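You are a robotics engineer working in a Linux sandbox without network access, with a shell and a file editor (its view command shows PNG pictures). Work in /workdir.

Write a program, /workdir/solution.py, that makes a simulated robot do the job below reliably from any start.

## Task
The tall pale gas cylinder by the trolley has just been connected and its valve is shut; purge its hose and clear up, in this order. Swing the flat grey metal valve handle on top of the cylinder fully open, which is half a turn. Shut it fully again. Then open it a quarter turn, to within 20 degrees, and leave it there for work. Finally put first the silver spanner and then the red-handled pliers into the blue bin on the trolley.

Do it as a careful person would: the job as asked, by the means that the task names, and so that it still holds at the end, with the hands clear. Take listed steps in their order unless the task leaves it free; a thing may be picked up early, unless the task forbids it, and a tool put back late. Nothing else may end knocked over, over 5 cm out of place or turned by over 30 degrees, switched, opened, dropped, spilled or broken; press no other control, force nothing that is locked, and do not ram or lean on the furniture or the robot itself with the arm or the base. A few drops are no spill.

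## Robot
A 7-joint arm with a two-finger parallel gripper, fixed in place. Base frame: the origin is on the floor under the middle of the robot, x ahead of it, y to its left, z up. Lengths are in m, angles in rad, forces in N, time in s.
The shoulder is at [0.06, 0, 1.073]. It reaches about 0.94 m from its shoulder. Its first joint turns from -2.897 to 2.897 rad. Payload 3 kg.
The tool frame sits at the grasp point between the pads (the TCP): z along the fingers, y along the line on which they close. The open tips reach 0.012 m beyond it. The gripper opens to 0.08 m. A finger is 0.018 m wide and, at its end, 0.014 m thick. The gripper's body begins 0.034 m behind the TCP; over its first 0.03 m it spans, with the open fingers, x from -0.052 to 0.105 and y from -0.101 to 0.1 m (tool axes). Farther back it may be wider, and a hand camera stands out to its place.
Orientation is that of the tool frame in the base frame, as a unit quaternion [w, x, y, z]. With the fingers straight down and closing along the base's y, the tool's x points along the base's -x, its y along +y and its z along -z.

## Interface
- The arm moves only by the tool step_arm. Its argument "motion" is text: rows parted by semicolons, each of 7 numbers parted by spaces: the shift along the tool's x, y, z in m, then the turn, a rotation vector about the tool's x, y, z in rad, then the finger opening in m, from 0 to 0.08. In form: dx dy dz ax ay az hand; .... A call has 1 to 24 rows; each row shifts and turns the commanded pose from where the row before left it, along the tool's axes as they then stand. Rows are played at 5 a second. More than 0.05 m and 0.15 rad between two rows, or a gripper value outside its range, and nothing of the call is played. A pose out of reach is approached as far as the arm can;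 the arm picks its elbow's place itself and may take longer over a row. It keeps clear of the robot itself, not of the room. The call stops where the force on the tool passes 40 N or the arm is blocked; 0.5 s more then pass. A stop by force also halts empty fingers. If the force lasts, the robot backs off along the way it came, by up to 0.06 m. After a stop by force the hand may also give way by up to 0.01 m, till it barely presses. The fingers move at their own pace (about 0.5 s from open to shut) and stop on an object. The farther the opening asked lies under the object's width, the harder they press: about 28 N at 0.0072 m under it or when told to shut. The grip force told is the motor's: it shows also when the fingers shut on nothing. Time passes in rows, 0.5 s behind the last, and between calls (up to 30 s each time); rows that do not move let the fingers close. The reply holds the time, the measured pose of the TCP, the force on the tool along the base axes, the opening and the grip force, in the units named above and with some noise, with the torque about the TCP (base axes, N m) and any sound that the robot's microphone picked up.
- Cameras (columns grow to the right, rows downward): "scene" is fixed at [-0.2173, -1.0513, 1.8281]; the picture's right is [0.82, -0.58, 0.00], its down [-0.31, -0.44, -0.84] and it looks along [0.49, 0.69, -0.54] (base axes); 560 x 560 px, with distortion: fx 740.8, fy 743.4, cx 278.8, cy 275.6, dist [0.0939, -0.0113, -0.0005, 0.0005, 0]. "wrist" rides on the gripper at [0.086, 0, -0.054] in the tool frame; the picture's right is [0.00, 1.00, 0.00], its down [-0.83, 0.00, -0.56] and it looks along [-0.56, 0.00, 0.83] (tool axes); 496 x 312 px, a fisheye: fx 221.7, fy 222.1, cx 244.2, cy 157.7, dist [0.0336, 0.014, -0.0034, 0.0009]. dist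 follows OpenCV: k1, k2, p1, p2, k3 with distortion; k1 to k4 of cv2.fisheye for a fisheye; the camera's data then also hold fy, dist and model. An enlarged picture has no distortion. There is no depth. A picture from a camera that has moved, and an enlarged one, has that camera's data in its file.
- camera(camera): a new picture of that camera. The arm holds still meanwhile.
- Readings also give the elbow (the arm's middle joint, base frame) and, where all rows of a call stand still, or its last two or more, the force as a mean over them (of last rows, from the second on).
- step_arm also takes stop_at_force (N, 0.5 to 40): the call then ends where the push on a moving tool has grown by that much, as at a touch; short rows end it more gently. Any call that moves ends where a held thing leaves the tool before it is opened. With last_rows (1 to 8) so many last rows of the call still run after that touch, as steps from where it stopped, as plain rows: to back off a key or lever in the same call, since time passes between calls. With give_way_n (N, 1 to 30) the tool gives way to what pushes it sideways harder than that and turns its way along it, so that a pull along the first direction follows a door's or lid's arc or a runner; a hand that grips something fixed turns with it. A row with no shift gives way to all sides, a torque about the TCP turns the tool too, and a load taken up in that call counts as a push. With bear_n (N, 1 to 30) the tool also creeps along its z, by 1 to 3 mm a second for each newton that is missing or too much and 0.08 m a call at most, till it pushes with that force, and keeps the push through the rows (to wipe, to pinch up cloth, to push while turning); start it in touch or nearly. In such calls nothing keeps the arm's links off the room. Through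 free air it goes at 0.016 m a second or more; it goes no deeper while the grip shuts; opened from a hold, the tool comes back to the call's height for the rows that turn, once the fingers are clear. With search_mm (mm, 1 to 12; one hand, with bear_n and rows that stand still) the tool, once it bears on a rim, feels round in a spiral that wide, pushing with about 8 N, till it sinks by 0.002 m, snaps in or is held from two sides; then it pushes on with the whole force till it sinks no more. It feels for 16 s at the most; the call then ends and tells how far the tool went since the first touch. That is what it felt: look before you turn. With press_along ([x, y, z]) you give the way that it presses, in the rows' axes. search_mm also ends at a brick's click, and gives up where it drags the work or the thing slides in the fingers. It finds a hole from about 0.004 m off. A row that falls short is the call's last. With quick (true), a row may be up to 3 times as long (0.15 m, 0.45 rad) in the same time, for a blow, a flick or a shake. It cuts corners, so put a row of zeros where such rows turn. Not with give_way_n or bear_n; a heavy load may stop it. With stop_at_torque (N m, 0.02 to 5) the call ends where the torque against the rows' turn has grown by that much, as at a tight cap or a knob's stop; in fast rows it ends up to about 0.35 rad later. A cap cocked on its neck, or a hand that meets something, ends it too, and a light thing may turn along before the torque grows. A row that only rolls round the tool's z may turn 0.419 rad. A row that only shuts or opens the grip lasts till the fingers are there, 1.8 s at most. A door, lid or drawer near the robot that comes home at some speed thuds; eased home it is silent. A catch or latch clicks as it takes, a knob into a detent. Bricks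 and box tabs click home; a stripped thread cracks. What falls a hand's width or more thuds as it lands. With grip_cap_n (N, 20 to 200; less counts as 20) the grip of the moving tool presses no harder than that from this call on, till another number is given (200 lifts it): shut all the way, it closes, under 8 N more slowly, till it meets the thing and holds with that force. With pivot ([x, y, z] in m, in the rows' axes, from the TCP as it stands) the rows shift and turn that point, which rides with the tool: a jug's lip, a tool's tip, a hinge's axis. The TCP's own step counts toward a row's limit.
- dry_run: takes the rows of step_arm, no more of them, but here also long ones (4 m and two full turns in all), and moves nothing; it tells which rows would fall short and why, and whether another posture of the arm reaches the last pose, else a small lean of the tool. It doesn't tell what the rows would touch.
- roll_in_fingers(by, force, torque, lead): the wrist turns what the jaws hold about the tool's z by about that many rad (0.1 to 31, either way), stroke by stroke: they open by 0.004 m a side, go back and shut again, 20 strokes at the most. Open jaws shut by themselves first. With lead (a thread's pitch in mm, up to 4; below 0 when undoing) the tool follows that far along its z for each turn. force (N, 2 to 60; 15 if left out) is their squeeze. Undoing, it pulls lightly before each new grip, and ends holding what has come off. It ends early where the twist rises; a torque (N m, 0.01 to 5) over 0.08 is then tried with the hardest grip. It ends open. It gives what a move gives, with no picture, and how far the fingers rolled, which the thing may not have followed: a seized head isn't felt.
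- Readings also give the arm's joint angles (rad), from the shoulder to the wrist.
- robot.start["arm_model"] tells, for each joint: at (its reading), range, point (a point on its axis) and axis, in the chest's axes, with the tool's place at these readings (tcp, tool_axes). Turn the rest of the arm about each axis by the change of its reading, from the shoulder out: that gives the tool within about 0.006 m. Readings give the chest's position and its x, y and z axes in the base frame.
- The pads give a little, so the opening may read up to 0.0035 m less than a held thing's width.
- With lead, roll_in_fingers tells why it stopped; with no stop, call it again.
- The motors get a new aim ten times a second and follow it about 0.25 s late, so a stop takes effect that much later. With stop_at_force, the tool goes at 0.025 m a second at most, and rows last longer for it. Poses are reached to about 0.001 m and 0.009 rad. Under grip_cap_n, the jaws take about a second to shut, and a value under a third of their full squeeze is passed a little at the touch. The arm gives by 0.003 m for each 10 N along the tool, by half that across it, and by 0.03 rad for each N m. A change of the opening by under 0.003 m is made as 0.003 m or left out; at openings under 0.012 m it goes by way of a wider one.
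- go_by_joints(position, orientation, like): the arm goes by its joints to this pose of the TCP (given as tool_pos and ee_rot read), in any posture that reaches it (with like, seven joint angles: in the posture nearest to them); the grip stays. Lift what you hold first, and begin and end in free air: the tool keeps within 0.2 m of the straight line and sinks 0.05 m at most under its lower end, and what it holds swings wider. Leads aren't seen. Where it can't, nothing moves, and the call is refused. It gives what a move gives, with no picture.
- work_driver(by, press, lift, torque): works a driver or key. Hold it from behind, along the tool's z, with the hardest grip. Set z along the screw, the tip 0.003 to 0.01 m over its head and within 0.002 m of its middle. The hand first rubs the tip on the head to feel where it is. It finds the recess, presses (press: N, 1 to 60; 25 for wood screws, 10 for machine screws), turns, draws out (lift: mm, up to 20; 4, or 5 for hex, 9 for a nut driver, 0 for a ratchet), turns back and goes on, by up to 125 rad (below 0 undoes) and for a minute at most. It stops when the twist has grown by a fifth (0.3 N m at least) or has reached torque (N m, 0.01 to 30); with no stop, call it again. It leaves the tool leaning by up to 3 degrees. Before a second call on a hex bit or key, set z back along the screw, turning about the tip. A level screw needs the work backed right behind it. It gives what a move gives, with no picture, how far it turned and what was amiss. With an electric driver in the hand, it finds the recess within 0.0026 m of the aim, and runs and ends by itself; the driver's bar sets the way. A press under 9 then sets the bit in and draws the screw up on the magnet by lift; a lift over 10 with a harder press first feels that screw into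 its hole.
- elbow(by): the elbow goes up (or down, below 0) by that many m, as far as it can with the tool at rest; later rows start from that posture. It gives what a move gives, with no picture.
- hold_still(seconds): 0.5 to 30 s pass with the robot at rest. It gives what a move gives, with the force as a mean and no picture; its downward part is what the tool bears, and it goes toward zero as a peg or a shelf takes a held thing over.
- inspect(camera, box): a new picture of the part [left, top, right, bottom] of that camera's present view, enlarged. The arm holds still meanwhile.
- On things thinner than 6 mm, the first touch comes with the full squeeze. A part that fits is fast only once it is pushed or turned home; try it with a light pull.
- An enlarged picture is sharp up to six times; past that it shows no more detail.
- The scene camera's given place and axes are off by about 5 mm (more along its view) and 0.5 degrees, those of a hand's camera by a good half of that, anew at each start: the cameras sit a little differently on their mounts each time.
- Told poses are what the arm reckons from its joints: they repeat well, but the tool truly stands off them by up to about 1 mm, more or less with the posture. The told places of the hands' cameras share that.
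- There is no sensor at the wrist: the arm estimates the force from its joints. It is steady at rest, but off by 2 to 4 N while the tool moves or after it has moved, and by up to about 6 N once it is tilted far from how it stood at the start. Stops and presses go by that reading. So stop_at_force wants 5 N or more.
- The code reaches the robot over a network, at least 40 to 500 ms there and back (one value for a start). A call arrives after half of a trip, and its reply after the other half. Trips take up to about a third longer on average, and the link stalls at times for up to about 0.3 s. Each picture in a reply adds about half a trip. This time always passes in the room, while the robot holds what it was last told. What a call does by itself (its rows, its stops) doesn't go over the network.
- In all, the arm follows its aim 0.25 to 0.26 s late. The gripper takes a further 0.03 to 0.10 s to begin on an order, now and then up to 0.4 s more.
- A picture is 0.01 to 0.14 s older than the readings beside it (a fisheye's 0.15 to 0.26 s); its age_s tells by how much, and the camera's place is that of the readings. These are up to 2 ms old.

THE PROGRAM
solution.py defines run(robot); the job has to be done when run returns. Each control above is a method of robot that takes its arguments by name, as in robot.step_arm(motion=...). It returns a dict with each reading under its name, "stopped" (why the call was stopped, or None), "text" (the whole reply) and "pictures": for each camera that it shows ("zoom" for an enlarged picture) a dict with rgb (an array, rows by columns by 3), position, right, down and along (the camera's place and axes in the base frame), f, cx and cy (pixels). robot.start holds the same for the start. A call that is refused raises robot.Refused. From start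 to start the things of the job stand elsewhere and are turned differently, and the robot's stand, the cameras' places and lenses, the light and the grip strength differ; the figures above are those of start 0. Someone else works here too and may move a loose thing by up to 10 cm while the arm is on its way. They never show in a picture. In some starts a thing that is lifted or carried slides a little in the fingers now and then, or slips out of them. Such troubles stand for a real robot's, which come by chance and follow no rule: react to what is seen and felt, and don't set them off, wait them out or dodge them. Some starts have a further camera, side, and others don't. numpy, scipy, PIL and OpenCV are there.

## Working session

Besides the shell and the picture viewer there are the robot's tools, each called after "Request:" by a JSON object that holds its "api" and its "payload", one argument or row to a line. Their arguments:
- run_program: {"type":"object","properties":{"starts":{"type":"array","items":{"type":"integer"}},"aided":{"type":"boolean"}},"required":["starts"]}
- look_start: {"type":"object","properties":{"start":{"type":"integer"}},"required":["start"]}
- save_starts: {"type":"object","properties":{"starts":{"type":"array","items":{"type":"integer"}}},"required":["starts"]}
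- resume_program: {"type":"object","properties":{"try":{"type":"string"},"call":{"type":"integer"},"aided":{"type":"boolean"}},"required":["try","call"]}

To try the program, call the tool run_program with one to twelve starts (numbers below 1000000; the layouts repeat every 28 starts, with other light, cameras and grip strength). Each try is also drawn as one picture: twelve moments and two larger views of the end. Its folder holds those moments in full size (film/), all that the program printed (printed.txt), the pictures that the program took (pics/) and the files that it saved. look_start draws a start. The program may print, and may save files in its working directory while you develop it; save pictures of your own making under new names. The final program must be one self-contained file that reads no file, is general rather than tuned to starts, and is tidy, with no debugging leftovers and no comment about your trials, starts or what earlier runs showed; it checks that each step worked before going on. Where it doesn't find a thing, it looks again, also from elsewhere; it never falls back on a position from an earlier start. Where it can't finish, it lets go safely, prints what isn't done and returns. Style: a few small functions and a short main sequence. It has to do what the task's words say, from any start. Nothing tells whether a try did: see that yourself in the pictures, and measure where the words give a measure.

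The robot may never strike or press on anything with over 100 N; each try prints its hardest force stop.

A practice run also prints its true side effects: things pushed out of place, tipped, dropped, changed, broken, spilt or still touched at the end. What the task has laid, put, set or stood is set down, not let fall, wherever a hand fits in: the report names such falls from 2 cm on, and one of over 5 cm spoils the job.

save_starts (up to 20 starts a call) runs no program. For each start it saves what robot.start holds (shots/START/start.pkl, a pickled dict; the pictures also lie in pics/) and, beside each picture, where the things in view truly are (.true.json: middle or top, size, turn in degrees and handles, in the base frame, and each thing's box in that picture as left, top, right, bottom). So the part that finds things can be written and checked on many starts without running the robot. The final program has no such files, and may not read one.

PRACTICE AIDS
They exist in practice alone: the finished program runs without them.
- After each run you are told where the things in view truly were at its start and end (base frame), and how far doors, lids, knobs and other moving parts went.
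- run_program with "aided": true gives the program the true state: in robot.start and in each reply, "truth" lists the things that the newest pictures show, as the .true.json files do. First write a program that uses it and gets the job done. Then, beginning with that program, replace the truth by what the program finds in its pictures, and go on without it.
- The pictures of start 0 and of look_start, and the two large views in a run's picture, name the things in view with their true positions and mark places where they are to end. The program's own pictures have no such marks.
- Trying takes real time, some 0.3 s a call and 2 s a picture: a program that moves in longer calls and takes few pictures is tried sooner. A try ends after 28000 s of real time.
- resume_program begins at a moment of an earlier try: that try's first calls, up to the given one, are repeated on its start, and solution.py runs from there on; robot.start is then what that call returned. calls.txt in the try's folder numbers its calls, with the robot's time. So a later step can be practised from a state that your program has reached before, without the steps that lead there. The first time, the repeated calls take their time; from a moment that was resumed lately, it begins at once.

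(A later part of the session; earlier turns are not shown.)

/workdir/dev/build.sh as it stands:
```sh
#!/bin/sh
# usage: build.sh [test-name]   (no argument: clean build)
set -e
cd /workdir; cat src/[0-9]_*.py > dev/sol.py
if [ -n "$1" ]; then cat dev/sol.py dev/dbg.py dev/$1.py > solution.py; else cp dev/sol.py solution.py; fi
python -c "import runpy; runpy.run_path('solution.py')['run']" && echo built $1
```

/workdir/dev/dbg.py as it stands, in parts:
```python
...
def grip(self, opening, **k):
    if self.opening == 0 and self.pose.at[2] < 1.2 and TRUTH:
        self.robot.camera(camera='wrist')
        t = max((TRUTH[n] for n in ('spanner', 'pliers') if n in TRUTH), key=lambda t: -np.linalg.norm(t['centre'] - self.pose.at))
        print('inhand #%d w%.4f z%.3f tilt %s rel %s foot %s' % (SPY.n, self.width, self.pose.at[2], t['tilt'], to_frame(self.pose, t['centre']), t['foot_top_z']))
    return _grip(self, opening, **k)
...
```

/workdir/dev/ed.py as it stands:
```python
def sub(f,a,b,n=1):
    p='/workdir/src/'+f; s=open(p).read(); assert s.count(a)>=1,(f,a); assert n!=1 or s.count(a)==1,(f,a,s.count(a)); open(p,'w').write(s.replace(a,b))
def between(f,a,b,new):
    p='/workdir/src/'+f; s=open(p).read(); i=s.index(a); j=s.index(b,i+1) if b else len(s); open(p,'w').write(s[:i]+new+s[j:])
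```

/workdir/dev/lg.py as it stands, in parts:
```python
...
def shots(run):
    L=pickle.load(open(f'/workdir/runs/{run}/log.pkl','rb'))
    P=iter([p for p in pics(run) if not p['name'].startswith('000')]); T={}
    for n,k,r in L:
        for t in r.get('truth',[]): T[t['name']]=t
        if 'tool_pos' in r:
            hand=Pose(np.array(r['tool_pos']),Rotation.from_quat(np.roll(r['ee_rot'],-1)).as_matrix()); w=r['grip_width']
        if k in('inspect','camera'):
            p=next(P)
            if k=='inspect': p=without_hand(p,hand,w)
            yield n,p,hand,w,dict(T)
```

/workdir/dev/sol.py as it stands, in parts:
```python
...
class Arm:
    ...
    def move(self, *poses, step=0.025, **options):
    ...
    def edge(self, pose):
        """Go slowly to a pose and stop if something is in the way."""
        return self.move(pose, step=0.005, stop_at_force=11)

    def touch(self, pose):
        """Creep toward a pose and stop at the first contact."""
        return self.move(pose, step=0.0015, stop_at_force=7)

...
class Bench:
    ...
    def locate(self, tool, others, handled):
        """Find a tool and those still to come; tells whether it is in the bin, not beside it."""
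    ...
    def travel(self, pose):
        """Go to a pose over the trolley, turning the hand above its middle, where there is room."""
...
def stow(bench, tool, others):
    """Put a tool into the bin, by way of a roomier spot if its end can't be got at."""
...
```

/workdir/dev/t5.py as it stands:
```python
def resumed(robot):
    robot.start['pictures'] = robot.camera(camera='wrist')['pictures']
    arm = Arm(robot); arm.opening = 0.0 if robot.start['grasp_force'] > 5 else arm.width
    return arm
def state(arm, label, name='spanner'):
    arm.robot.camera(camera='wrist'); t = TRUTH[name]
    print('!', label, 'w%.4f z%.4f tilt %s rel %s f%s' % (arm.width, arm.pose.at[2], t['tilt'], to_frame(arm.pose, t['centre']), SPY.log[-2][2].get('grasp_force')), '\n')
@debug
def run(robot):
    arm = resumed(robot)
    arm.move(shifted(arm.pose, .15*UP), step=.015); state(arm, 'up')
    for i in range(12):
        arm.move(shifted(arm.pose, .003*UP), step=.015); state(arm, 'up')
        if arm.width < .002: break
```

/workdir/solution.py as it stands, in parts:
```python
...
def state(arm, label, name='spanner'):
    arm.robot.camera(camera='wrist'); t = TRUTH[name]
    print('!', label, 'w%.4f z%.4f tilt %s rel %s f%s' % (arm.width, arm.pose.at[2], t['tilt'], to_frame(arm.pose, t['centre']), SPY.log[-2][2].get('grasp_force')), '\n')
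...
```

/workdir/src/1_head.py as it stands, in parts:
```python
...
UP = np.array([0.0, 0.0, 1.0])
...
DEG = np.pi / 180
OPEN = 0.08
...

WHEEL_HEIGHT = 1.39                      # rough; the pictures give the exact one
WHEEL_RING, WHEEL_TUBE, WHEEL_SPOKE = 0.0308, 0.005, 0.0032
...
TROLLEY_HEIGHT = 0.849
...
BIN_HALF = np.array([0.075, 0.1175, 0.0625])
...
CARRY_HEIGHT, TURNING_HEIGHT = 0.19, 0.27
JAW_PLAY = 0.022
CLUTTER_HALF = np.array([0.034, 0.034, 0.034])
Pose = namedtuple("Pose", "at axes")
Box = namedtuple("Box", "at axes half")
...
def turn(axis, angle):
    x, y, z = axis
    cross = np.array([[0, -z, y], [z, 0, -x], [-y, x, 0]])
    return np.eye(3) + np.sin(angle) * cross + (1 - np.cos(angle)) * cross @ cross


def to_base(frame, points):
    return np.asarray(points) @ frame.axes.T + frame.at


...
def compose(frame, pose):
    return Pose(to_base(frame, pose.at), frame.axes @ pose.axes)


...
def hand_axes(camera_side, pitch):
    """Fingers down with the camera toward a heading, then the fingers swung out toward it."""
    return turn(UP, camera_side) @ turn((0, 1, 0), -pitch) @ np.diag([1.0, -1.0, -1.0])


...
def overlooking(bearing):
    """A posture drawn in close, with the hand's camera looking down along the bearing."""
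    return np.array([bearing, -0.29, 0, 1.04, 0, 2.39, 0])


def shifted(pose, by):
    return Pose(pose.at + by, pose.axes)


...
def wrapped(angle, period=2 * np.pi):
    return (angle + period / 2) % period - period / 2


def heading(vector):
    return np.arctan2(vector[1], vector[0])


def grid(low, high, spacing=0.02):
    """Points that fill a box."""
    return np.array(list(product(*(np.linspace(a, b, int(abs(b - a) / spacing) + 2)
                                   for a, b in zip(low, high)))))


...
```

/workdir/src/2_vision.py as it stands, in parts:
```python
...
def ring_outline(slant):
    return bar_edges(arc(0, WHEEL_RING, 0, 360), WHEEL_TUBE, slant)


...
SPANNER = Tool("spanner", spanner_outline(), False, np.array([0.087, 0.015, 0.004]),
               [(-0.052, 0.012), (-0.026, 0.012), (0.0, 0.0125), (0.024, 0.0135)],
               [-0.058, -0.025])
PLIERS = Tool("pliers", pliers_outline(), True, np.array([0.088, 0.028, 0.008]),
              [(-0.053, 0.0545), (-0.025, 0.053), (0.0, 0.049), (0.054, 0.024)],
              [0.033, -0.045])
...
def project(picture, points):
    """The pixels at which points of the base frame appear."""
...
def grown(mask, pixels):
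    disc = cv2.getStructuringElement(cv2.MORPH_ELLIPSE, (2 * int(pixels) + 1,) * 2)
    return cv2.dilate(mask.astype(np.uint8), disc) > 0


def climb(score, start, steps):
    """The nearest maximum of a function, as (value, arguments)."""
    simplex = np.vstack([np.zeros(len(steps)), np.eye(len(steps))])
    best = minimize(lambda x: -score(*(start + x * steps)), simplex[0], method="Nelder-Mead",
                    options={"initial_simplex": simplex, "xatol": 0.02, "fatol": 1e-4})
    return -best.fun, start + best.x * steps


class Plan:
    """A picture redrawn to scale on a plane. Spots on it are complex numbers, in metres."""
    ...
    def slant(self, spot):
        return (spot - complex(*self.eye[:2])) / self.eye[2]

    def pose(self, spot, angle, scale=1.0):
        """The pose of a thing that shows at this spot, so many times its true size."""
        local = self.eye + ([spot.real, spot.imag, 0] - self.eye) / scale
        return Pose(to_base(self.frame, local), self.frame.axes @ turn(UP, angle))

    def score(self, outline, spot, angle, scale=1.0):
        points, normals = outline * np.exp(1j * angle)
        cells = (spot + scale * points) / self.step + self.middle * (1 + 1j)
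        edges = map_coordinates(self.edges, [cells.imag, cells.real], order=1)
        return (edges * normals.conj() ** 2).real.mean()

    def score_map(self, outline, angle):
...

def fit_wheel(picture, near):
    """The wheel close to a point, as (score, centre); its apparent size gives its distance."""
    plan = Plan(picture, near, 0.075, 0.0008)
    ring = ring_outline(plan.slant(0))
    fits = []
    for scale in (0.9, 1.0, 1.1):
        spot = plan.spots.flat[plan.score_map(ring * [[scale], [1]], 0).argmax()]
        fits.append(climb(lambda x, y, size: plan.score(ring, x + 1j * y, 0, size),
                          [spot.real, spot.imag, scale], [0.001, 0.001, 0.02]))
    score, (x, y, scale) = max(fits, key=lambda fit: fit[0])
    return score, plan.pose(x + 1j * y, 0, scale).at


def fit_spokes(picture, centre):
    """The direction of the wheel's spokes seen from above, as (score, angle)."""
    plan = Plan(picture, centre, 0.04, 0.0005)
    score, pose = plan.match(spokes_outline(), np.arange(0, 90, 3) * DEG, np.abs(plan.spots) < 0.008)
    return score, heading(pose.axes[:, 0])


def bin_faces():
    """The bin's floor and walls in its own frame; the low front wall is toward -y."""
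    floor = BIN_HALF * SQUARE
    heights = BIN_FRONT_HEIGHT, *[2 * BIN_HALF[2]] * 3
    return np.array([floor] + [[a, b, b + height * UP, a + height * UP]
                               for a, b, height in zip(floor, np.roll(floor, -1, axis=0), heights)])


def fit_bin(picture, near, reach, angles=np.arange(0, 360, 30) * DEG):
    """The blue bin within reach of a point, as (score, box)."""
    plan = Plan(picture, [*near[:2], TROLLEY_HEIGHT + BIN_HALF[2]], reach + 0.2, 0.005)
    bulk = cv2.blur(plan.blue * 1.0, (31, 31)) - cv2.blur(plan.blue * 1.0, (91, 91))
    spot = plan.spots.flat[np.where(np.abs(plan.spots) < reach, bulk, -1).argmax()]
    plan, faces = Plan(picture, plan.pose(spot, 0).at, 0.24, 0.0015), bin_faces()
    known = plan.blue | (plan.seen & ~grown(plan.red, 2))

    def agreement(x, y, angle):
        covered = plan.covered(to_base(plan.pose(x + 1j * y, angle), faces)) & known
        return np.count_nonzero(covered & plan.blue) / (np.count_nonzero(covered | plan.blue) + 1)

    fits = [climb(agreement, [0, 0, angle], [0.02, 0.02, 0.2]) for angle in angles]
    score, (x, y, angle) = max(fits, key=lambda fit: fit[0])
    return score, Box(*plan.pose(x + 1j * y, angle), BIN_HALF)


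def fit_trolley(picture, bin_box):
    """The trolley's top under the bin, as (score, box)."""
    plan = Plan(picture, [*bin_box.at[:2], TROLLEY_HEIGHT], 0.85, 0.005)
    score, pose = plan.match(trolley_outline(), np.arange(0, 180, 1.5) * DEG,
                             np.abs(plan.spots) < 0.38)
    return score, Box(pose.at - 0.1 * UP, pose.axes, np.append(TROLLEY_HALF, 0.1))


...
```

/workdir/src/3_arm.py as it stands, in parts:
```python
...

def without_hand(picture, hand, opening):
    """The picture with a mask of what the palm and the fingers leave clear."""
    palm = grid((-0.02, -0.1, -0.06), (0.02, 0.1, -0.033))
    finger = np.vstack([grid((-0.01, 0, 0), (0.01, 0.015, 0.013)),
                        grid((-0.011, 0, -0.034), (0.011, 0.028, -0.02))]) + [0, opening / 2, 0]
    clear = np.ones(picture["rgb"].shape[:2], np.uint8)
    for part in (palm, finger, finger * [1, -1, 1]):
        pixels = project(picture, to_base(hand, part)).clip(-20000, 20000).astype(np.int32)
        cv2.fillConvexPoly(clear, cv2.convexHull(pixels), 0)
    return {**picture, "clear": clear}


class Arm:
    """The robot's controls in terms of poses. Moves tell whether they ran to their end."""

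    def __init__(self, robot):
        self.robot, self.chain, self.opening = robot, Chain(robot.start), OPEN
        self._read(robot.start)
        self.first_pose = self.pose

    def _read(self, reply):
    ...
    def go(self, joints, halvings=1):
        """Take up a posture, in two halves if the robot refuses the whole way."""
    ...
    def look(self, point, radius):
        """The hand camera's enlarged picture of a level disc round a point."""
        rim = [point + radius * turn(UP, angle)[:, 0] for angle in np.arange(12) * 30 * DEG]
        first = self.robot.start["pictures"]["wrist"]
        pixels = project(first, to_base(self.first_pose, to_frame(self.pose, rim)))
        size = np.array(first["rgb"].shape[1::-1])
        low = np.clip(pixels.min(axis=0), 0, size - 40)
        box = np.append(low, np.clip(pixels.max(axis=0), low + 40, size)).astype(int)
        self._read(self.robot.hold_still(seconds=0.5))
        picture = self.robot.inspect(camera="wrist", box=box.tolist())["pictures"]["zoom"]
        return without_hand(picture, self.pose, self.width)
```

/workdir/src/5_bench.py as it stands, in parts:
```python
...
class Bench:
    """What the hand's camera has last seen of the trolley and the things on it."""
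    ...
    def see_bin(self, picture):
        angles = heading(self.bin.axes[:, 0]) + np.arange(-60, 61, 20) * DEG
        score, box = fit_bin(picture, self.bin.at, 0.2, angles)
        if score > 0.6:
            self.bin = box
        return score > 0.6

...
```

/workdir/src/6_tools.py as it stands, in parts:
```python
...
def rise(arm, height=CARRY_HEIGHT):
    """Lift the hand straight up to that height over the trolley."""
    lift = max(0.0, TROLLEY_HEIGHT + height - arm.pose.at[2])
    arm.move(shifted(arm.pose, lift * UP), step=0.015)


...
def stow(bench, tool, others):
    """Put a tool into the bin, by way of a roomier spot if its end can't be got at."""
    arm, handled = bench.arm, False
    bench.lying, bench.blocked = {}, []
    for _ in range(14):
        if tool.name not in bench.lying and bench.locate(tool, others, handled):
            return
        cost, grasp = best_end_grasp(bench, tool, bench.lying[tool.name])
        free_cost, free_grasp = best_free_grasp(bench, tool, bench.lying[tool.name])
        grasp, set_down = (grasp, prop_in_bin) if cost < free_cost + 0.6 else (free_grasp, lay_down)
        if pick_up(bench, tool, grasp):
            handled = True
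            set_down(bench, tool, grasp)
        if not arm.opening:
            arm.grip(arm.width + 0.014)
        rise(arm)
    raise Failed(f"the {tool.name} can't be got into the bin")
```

```bash
cd /workdir/dev; python - <<'E'
from ed import *
between('2_vision.py','def fit_bin(','def fit_trolley','''def fit_bin(picture, near, reach, known_angle=None):
    """The blue bin within reach of a point, as (score, box); a known pose wins in doubt."""
    plan = Plan(picture, [*near[:2], TROLLEY_HEIGHT + BIN_HALF[2]], reach + 0.2, 0.005)
    bulk = cv2.blur(plan.blue * 1.0, (31, 31)) - cv2.blur(plan.blue * 1.0, (91, 91))
    spot = plan.spots.flat[np.where(np.abs(plan.spots) < reach, bulk, -1).argmax()]
    plan, faces = Plan(picture, plan.pose(spot, 0).at, 0.24, 0.0015), bin_faces()
    telling = plan.blue | (plan.seen & ~grown(plan.red, 2))

    def agreement(x, y, angle):
        covered = plan.covered(to_base(plan.pose(x + 1j * y, angle), faces)) & telling
        score = np.count_nonzero(covered & plan.blue) / (np.count_nonzero(covered | plan.blue) + 1)
        if known_angle is None:
            return score
        return score - 0.6 * abs(spot + x + 1j * y) - 0.15 * abs(wrapped(angle - known_angle))

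    fits = [climb(agreement, [0, 0, angle * DEG], [0.02, 0.02, 0.2]) for angle in range(0, 360, 30)]
    score, (x, y, angle) = max(fits, key=lambda fit: fit[0])
    return score, Box(*plan.pose(x + 1j * y, angle), BIN_HALF)


''')
sub('5_bench.py','''        angles = heading(self.bin.axes[:, 0]) + np.arange(-60, 61, 20) * DEG
        score, box = fit_bin(picture, self.bin.at, 0.2, angles)
''','''        score, box = fit_bin(picture, self.bin.at, 0.2, heading(self.bin.axes[:, 0]))
''')
between('3_arm.py','def without_hand','class Arm','''def without_hand(picture, hand, width, shut):
    """The picture with a mask of what the palm, the fingers and a held tool's end leave clear."""
    palm = grid((-0.02, -0.1, -0.06), (0.02, 0.1, -0.033))
    finger = np.vstack([grid((-0.01, 0, 0), (0.01, 0.015, 0.013)),
                        grid((-0.011, 0, -0.034), (0.011, 0.028, -0.02))]) + [0, width / 2, 0]
    held = [grid((-0.14, -0.012, -0.004), (0.04, 0.012, 0.008))] if shut else []
    clear = np.ones(picture["rgb"].shape[:2], np.uint8)
    for part in [palm, finger, finger * [1, -1, 1]] + held:
        pixels = project(picture, to_base(hand, part)).clip(-20000, 20000).astype(np.int32)
        cv2.fillConvexPoly(clear, cv2.convexHull(pixels), 0)
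    return {**picture, "clear": clear}


''')
sub('3_arm.py','without_hand(picture, self.pose, self.width)','without_hand(picture, self.pose, self.width, shut=not self.opening)')
between('2_vision.py','def fit_wheel(','def fit_spokes','''def fit_wheel(picture, near):
    """The wheel close to a point and level with it, as (score, centre)."""
    plan = Plan(picture, near, 0.075, 0.0008)
    ring = ring_outline(plan.slant(0))
    spot = plan.spots.flat[plan.score_map(ring, 0).argmax()]
    score, (x, y, _) = climb(lambda x, y, size: plan.score(ring * [[size], [1]], x + 1j * y, 0),
                             [spot.real, spot.imag, 1.0], [0.001, 0.001, 0.02])
    return score, plan.pose(x + 1j * y, 0).at


''')
sub('2_vision.py','''    def pose(self, spot, angle, scale=1.0):
        """The pose of a thing that shows at this spot, so many times its true size."""
        local = self.eye + ([spot.real, spot.imag, 0] - self.eye) / scale
        return Pose(to_base(self.frame, local), self.frame.axes @ turn(UP, angle))
''','''    def pose(self, spot, angle):
        return compose(self.frame, Pose([spot.real, spot.imag, 0], turn(UP, angle)))
''')
sub('2_vision.py','def score(self, outline, spot, angle, scale=1.0):','def score(self, outline, spot, angle):')
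sub('2_vision.py','(spot + scale * points)','(spot + points)')
sub('1_head.py','WHEEL_HEIGHT = 1.39                      # rough; the pictures give the exact one','WHEEL_HEIGHT = 1.391')
s=open('t5.py').read()
open('res.py','w').write(s[:s.index('@debug')])
open('dbg.py','a').write(s[:s.index('@debug')])
open('t5.py','w').write('''@debug
def run(robot):
    arm = resumed(robot); arm.grip(OPEN); arm.go(overlooking(-.3)); bench = Bench(arm)
    try: stow(bench, SPANNER, [PLIERS])
    except Failed as e: print('Not done', e)
''')
s=open('lg.py').read().replace('without_hand(p,hand,w)','without_hand(p,hand,w,shut)').replace("w=r['grip_width']","w=r['grip_width']; shut=r['grasp_force']>5"); open('lg.py','w').write(s)
E
./build.sh t5; cat > b2.py <<'E'
from lg import *
for run in ('013_start2','013_start5','014_start7','014_start18','017_start3','017_start4','017_start10'):
    for n,p,hand,w,T in shots(run):
        if p['position'][2]>1.3 or 'parts bin' not in T or 'clear' not in p: continue
        c=np.array(T['parts bin']['centre']); tp=hand.at; y=T['parts bin']['yaw']*DEG
        if np.linalg.norm((tp-c)[:2])>.11: continue
        o=''
        for d,a in (((.004,.003,0),.02),((.06,-.05,0),.3)):
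            s,b=fit_bin(p,c+d,.2,y+a); o+=' | %.2f %s %.0f'%(s,np.round((b.at-c)[:2]*1000),wrapped(heading(b.axes[:,0])-y)/DEG)
        print(run,p['name'],'%.3f'%tp[2],o)
for run in ('017_start3','017_start4','017_start6','017_start10'):
    for n,p,hand,w,T in shots(run):
        if 5<n<15: c=np.array(T['gas cylinder valve']['centre']); s,q=fit_wheel(p,c+[.01,.01,0]); print(run,n,'%.2f'%s,q-c)
E
python b2.py
```

```text
built t5
013_start2 107_zoom 1.124  | 0.98 [-2. -0.] 1 | 0.90 [-2. -1.] 1
013_start2 119_zoom 1.038  | 0.98 [-0. -1.] 1 | 0.89 [-0. -2.] 1
013_start2 153_zoom 1.124  | 0.89 [-2. -2.] 1 | 0.81 [-2. -2.] 1
013_start2 164_zoom 1.039  | 0.92 [-2. -1.] 1 | 0.83 [-1. -1.] 1
013_start5 041_zoom 1.125  | 0.85 [-6.  3.] 1 | 0.77 [-6.  2.] 0
013_start5 054_zoom 1.039  | 0.91 [-11.  -5.] -1 | 0.82 [-11.  -5.] -1
013_start5 131_zoom 1.124  | 0.83 [-1.  0.] -1 | 0.74 [-1.  0.] -1
013_start5 143_zoom 1.039  | 0.89 [4. 2.] -0 | 0.81 [-1.  1.] -0
014_start7 042_zoom 1.121  | 0.87 [-7.  2.] 0 | 0.78 [-7.  2.] -0
014_start7 055_zoom 1.040  | 0.92 [ 1. 10.] 1 | 0.83 [ 1. 10.] 1
014_start7 131_zoom 1.121  | 0.88 [-2. -3.] 0 | 0.80 [-2. -3.] 0
014_start7 143_zoom 1.039  | 0.93 [-1. -4.] 0 | 0.85 [-2. -4.] 0
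014_start18 070_zoom 1.120  | 0.95 [-2.  4.] -0 | 0.86 [-2.  4.] -1
014_start18 082_zoom 1.038  | 0.94 [-3.  6.] 1 | 0.85 [-5.  4.] 2
014_start18 118_zoom 1.121  | 0.88 [-4.  1.] 0 | 0.79 [-3.  0.] -0
014_start18 130_zoom 1.039  | 0.91 [-3.  3.] -0 | 0.83 [-2. -0.] 0
017_start3 269_zoom 1.121  | 0.97 [-4. -7.] 0 | 0.89 [-5. -6.] 0
017_start3 277_zoom 1.121  | 0.96 [-2.  1.] 1 | 0.87 [-2.  1.] 1
017_start3 286_zoom 1.121  | 0.97 [-4. -7.] 0 | 0.89 [-4. -6.] 0
017_start3 289_zoom 1.030  | 0.97 [-6. -5.] 0 | 0.89 [-6. -5.] 0
017_start3 370_zoom 1.122  | 0.82 [-1. -8.] 0 | 0.74 [-1. -8.] 1
017_start3 373_zoom 1.030  | 0.83 [ 0. -8.] 0 | 0.75 [ 0. -7.] 0
017_start4 288_zoom 1.120  | 0.98 [-5. -0.] -0 | 0.89 [-5.  0.] 0
017_start4 296_zoom 1.121  | 0.95 [1. 3.] 0 | 0.86 [1. 3.] 0
017_start4 304_zoom 1.121  | 0.97 [-5. -0.] 0 | 0.89 [-5. -0.] 0
017_start4 313_zoom 1.121  | 0.95 [1. 3.] 1 | 0.86 [1. 4.] 1
017_start4 321_zoom 1.121  | 0.98 [-5. -0.] 0 | 0.89 [-5. -1.] -0
017_start4 330_zoom 1.121  | 0.95 [ 0. -4.] -0 | 0.86 [ 1. -4.] -0
017_start4 333_zoom 1.032  | 0.95 [ 1. -5.] -0 | 0.87 [ 1. -4.] 0
017_start10 272_zoom 1.121  | 0.94 [-4. -4.] -0 | 0.86 [-3. -4.] -0
017_start10 280_zoom 1.121  | 0.95 [ 1. -1.] 0 | 0.86 [ 1. -1.] -0
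017_start10 289_zoom 1.121  | 0.89 [0. 0.] -0 | 0.80 [-1. -0.] -0
017_start10 292_zoom 1.030  | 0.89 [5. 4.] 0 | 0.80 [6. 4.] -0
017_start10 310_zoom 1.121  | 0.94 [-4. -4.] -1 | 0.86 [-3. -4.] -0
017_start10 318_zoom 1.121  | 0.95 [ 1. -1.] -1 | 0.86 [ 2. -1.] 0
017_start3 7 0.58 [-0.005 -0.     0.   ]
017_start3 11 0.66 [-0.003 -0.001  0.   ]
017_start3 14 0.60 [-0.004 -0.002  0.   ]
017_start4 7 0.63 [0.004 0.008 0.   ]
017_start4 11 0.62 [0.002 0.003 0.   ]
017_start4 14 0.51 [0.002 0.002 0.   ]
017_start6 7 0.65 [ 0.001 -0.009  0.   ]
017_start6 11 0.63 [-0.001 -0.007  0.   ]
017_start6 14 0.66 [-0.    -0.005  0.   ]
017_start10 7 0.61 [ 0.005 -0.002  0.   ]
017_start10 11 0.67 [ 0.001 -0.001  0.   ]
017_start10 14 0.65 [ 0.002 -0.002  0.   ]
```

Request:
{"api": "resume_program", "payload": {
  "try": "021_start6",
  "call": 183,
  "aided": true
}}

```text
start 6: the program ran to its end; ended at 905 s after 277 calls; force stops 0; side effects: spanner was dropped, not set down; spanner was let fall 14 cm into its place; picture: runs/023_start6/film.png
truly, at the start (base frame, m): gas cylinder valve middle [0.15, -0.844, 1.391], turned to 0.0 degrees (shut 0.0, open 180.0); spanner middle [0.475, -0.349, 0.853], turned 63.0 degrees; parts bin middle [0.474, -0.014, 0.911], turned -133.0 degrees; pliers middle [0.36, -0.39, 0.857], turned 99.0 degrees
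truly, at the end (base frame, m): gas cylinder valve middle [0.15, -0.844, 1.391], turned to 88.9 degrees (shut 0.0, open 180.0); spanner middle [0.402, -0.418, 0.853], turned 86.0 degrees; parts bin middle [0.474, -0.014, 0.911], turned -133.0 degrees; pliers middle [0.36, -0.39, 0.857], turned 99.0 degrees; tape measure middle [0.601, -0.364, 0.882], turned 90.0 degrees
truly, parts that move: gas cylinder valve turns from 0 (shut) to 180 (open) degrees: 0 at the start, 0 to 88.9 on the way, 88.9 at the end
shun ! #25 at [ 0.405 -0.416  0.875]; pick_up ! #25 spanner (0.000 -1 0) False w0.0345; shun ! #45 at [ 0.406 -0.394  0.876]; pick_up ! #45 spanner (0.024 -1 0) False w0.0345; shun ! #65 at [ 0.404 -0.396  0.876]; pick_up ! #65 spanner (0.024 1 0) False w0.0345; shun ! #85 at [ 0.401 -0.443  0.875]; pick_up ! #85 spanner (-0.026 -1 0) False w0.0345; pick_up ! #103 spanner (-0.052 -1 -20) False w0.0345; pick_up ! #118 spanner (-0.052 -1 -20) False w0.0345; shun ! #138 at [ 0.397 -0.475  0.871]; pick_up ! #138 spanner (-0.052 -1 -20) False w0.0345; shun ! #158 at [ 0.399 -0.468  0.874]; pick_up ! #158 spanner (-0.052 -1 0) False w0.0345; shun ! #178 at [ 0.402 -0.42   0.875]; pick_up ! #178 spanner (0.000 1 0) False w0.0345; shun ! #198 at [ 0.402 -0.419  0.875]; pick_up ! #198 spanner (0.000 -1 0) False w0.0345; shun ! #218 at [ 0.406 -0.4    0.875]; pick_up ! #218 spanner (0.024 -1 0) False w0.0345; shun ! #238 at [ 0.405 -0.397  0.876]; pick_up ! #238 spanner (0.024 1 0) False w0.0345; shun ! #258 at [ 0.401 -0.443  0.875]; pick_up ! #258 spanner (-0.026 -1 0) False w0.0345; pick_up ! #276 spanner (-0.052 -1 -20) False w0.0345; Not done the spanner can't be got into the bin
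```

```bash
cd /workdir/dev; cat > t5.py <<'E'
@debug
def run(robot):
    arm = resumed(robot); arm.grip(OPEN); arm.go(overlooking(-.3)); bench = Bench(arm)
    bench.locate(SPANNER, [PLIERS], False); ly = bench.lying['spanner']
    away = ly.axes[:, 1] * np.sign(ly.axes[:, 1] @ (ly.at - bench.lying['pliers'].at))
    pose = Pose(to_base(ly, [0.01, 0, 0.014]), hand_axes(heading(-away), 0))
    arm.grip(0.002); print('!', bench.travel(shifted(pose, .19*UP)))
    arm.edge(shifted(pose, .02*UP)); arm.touch(shifted(pose, -.006*UP)); state(arm, 'down')
    arm.move(shifted(arm.pose, .07*away + .04*ly.axes[:, 0]), step=.005, bear_n=8); state(arm, 'dragged')
    rise(arm); arm.grip(OPEN)
    try: stow(bench, SPANNER, [PLIERS])
    except Failed as e: print('Not done', e)
E
sed -i 's/for _ in range(14):/for _ in range(ATTEMPTS):/' ../src/6_tools.py; sed -i 's/^JAW_PLAY = 0.022/JAW_PLAY = 0.022\nATTEMPTS = 14/' ../src/1_head.py; echo "ATTEMPTS = 3" >> t5.py; ./build.sh t5
```

```text
built t5
```

Request:
{"api": "resume_program", "payload": {
  "try": "021_start6",
  "call": 183,
  "aided": true
}}

```text
start 6: the program ran to its end; ended at 536 s after 122 calls; force stops 0; side effects: none; picture: runs/024_start6/film.png
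truly, at the start (base frame, m): gas cylinder valve middle [0.15, -0.844, 1.391], turned to 0.0 degrees (shut 0.0, open 180.0); spanner middle [0.475, -0.349, 0.853], turned 63.0 degrees; parts bin middle [0.474, -0.014, 0.911], turned -133.0 degrees; pliers middle [0.36, -0.39, 0.857], turned 99.0 degrees
truly, at the end (base frame, m): gas cylinder valve middle [0.15, -0.844, 1.391], turned to 88.9 degrees (shut 0.0, open 180.0); spanner middle [0.692, -0.177, 0.853], turned 91.0 degrees; parts bin middle [0.474, -0.014, 0.911], turned -133.0 degrees; pliers middle [0.36, -0.39, 0.857], turned 99.0 degrees; tape measure middle [0.601, -0.364, 0.882], turned 90.0 degrees
truly, parts that move: gas cylinder valve turns from 0 (shut) to 180 (open) degrees: 0 at the start, 0 to 88.9 on the way, 88.9 at the end
! True; ! down w0.0013 z0.8671 tilt 1 rel [ 0.    -0.008  0.014] f0.0 ; ! dragged w0.0016 z0.8671 tilt 1 rel [-0.001 -0.01   0.014] f1.1 ; stop! 48 stopped in row 5: the held thing left the tool; the commanded pose is  [0.4709, -0.4101, 0.9229] [0.7, 0.9, -0.6]; pick_up ! #50 spanner (-0.026 -1 0) False w0.0000; pick_up ! #78 spanner (-0.026 -1 0) True w0.0120; stop! 79 the held thing left the tool; the commanded pose is now the measured o [0.4916, -0.376, 1.0555] [-0.2, 0.1, 2.2]; ! 79 {'heard': 'thud'}; lay_down ! #81 [ 0.489 -0.379  1.053] y75 w0.0000; shows_in_bin ! #89 False; pick_up ! #111 spanner (-0.052 -1 0) True w0.0121; lay_down ! #119 [ 0.693 -0.226  0.863] y90 w0.0121; Not done the spanner can't be got into the bin
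```

```bash
cd /workdir && cat dev/build.sh && wc -l src/*.py dev/src/*.py 2>/dev/null; ls dev; ls runs
```

```text
#!/bin/sh
# usage: build.sh [test-name]   (no argument: clean build)
set -e
cd /workdir; cat src/[0-9]_*.py > dev/sol.py
if [ -n "$1" ]; then cat dev/sol.py dev/dbg.py dev/$1.py > solution.py; else cp dev/sol.py solution.py; fi
python -c "import runpy; runpy.run_path('solution.py')['run']" && echo built $1
  130 src/1_head.py
  273 src/2_vision.py
  141 src/3_arm.py
  111 src/4_valve.py
  201 src/5_bench.py
  106 src/6_tools.py
   26 src/7_main.py
  988 total
b1.py
b2.py
b3.py
b4.py
build.sh
c1.py
cam.py
dbg.py
ed.py
fit.py
kin.py
lg.py
m.png
mk.sh
mont.py
p1.py
pk.py
res.py
room.png
rp.py
scene0.png
scene12.png
scene24.png
side.png
sol.py
src_bak1
t1.py
t2.py
t3.py
t4.py
t5.py
v1.py
w1.py
w2.py
wrist.png
x1.py
x2.py
x3.py
x4.py
x5.py
x6.py
xlib.py
003_start5
004_start5
005_start7
006_start7
007_start5
007_start7
008_start7
009_start7
010_start2
010_start4
011_start13
011_start23
011_start25
011_start4
012_start28
012_start29
012_start31
012_start33
012_start34
012_start35
012_start36
012_start37
012_start38
012_start39
012_start40
012_start42
013_start18
013_start2
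013_start5
013_start8
014_start0
014_start1
014_start18
014_start3
014_start4
014_start7
015_start1
015_start10
015_start3
015_start4
015_start6
015_start9
016_start10
016_start3
016_start4
016_start6
017_start10
017_start3
017_start4
017_start6
018_start6
019_start6
020_start6
021_start6
022_start6
023_start6
024_start6
```

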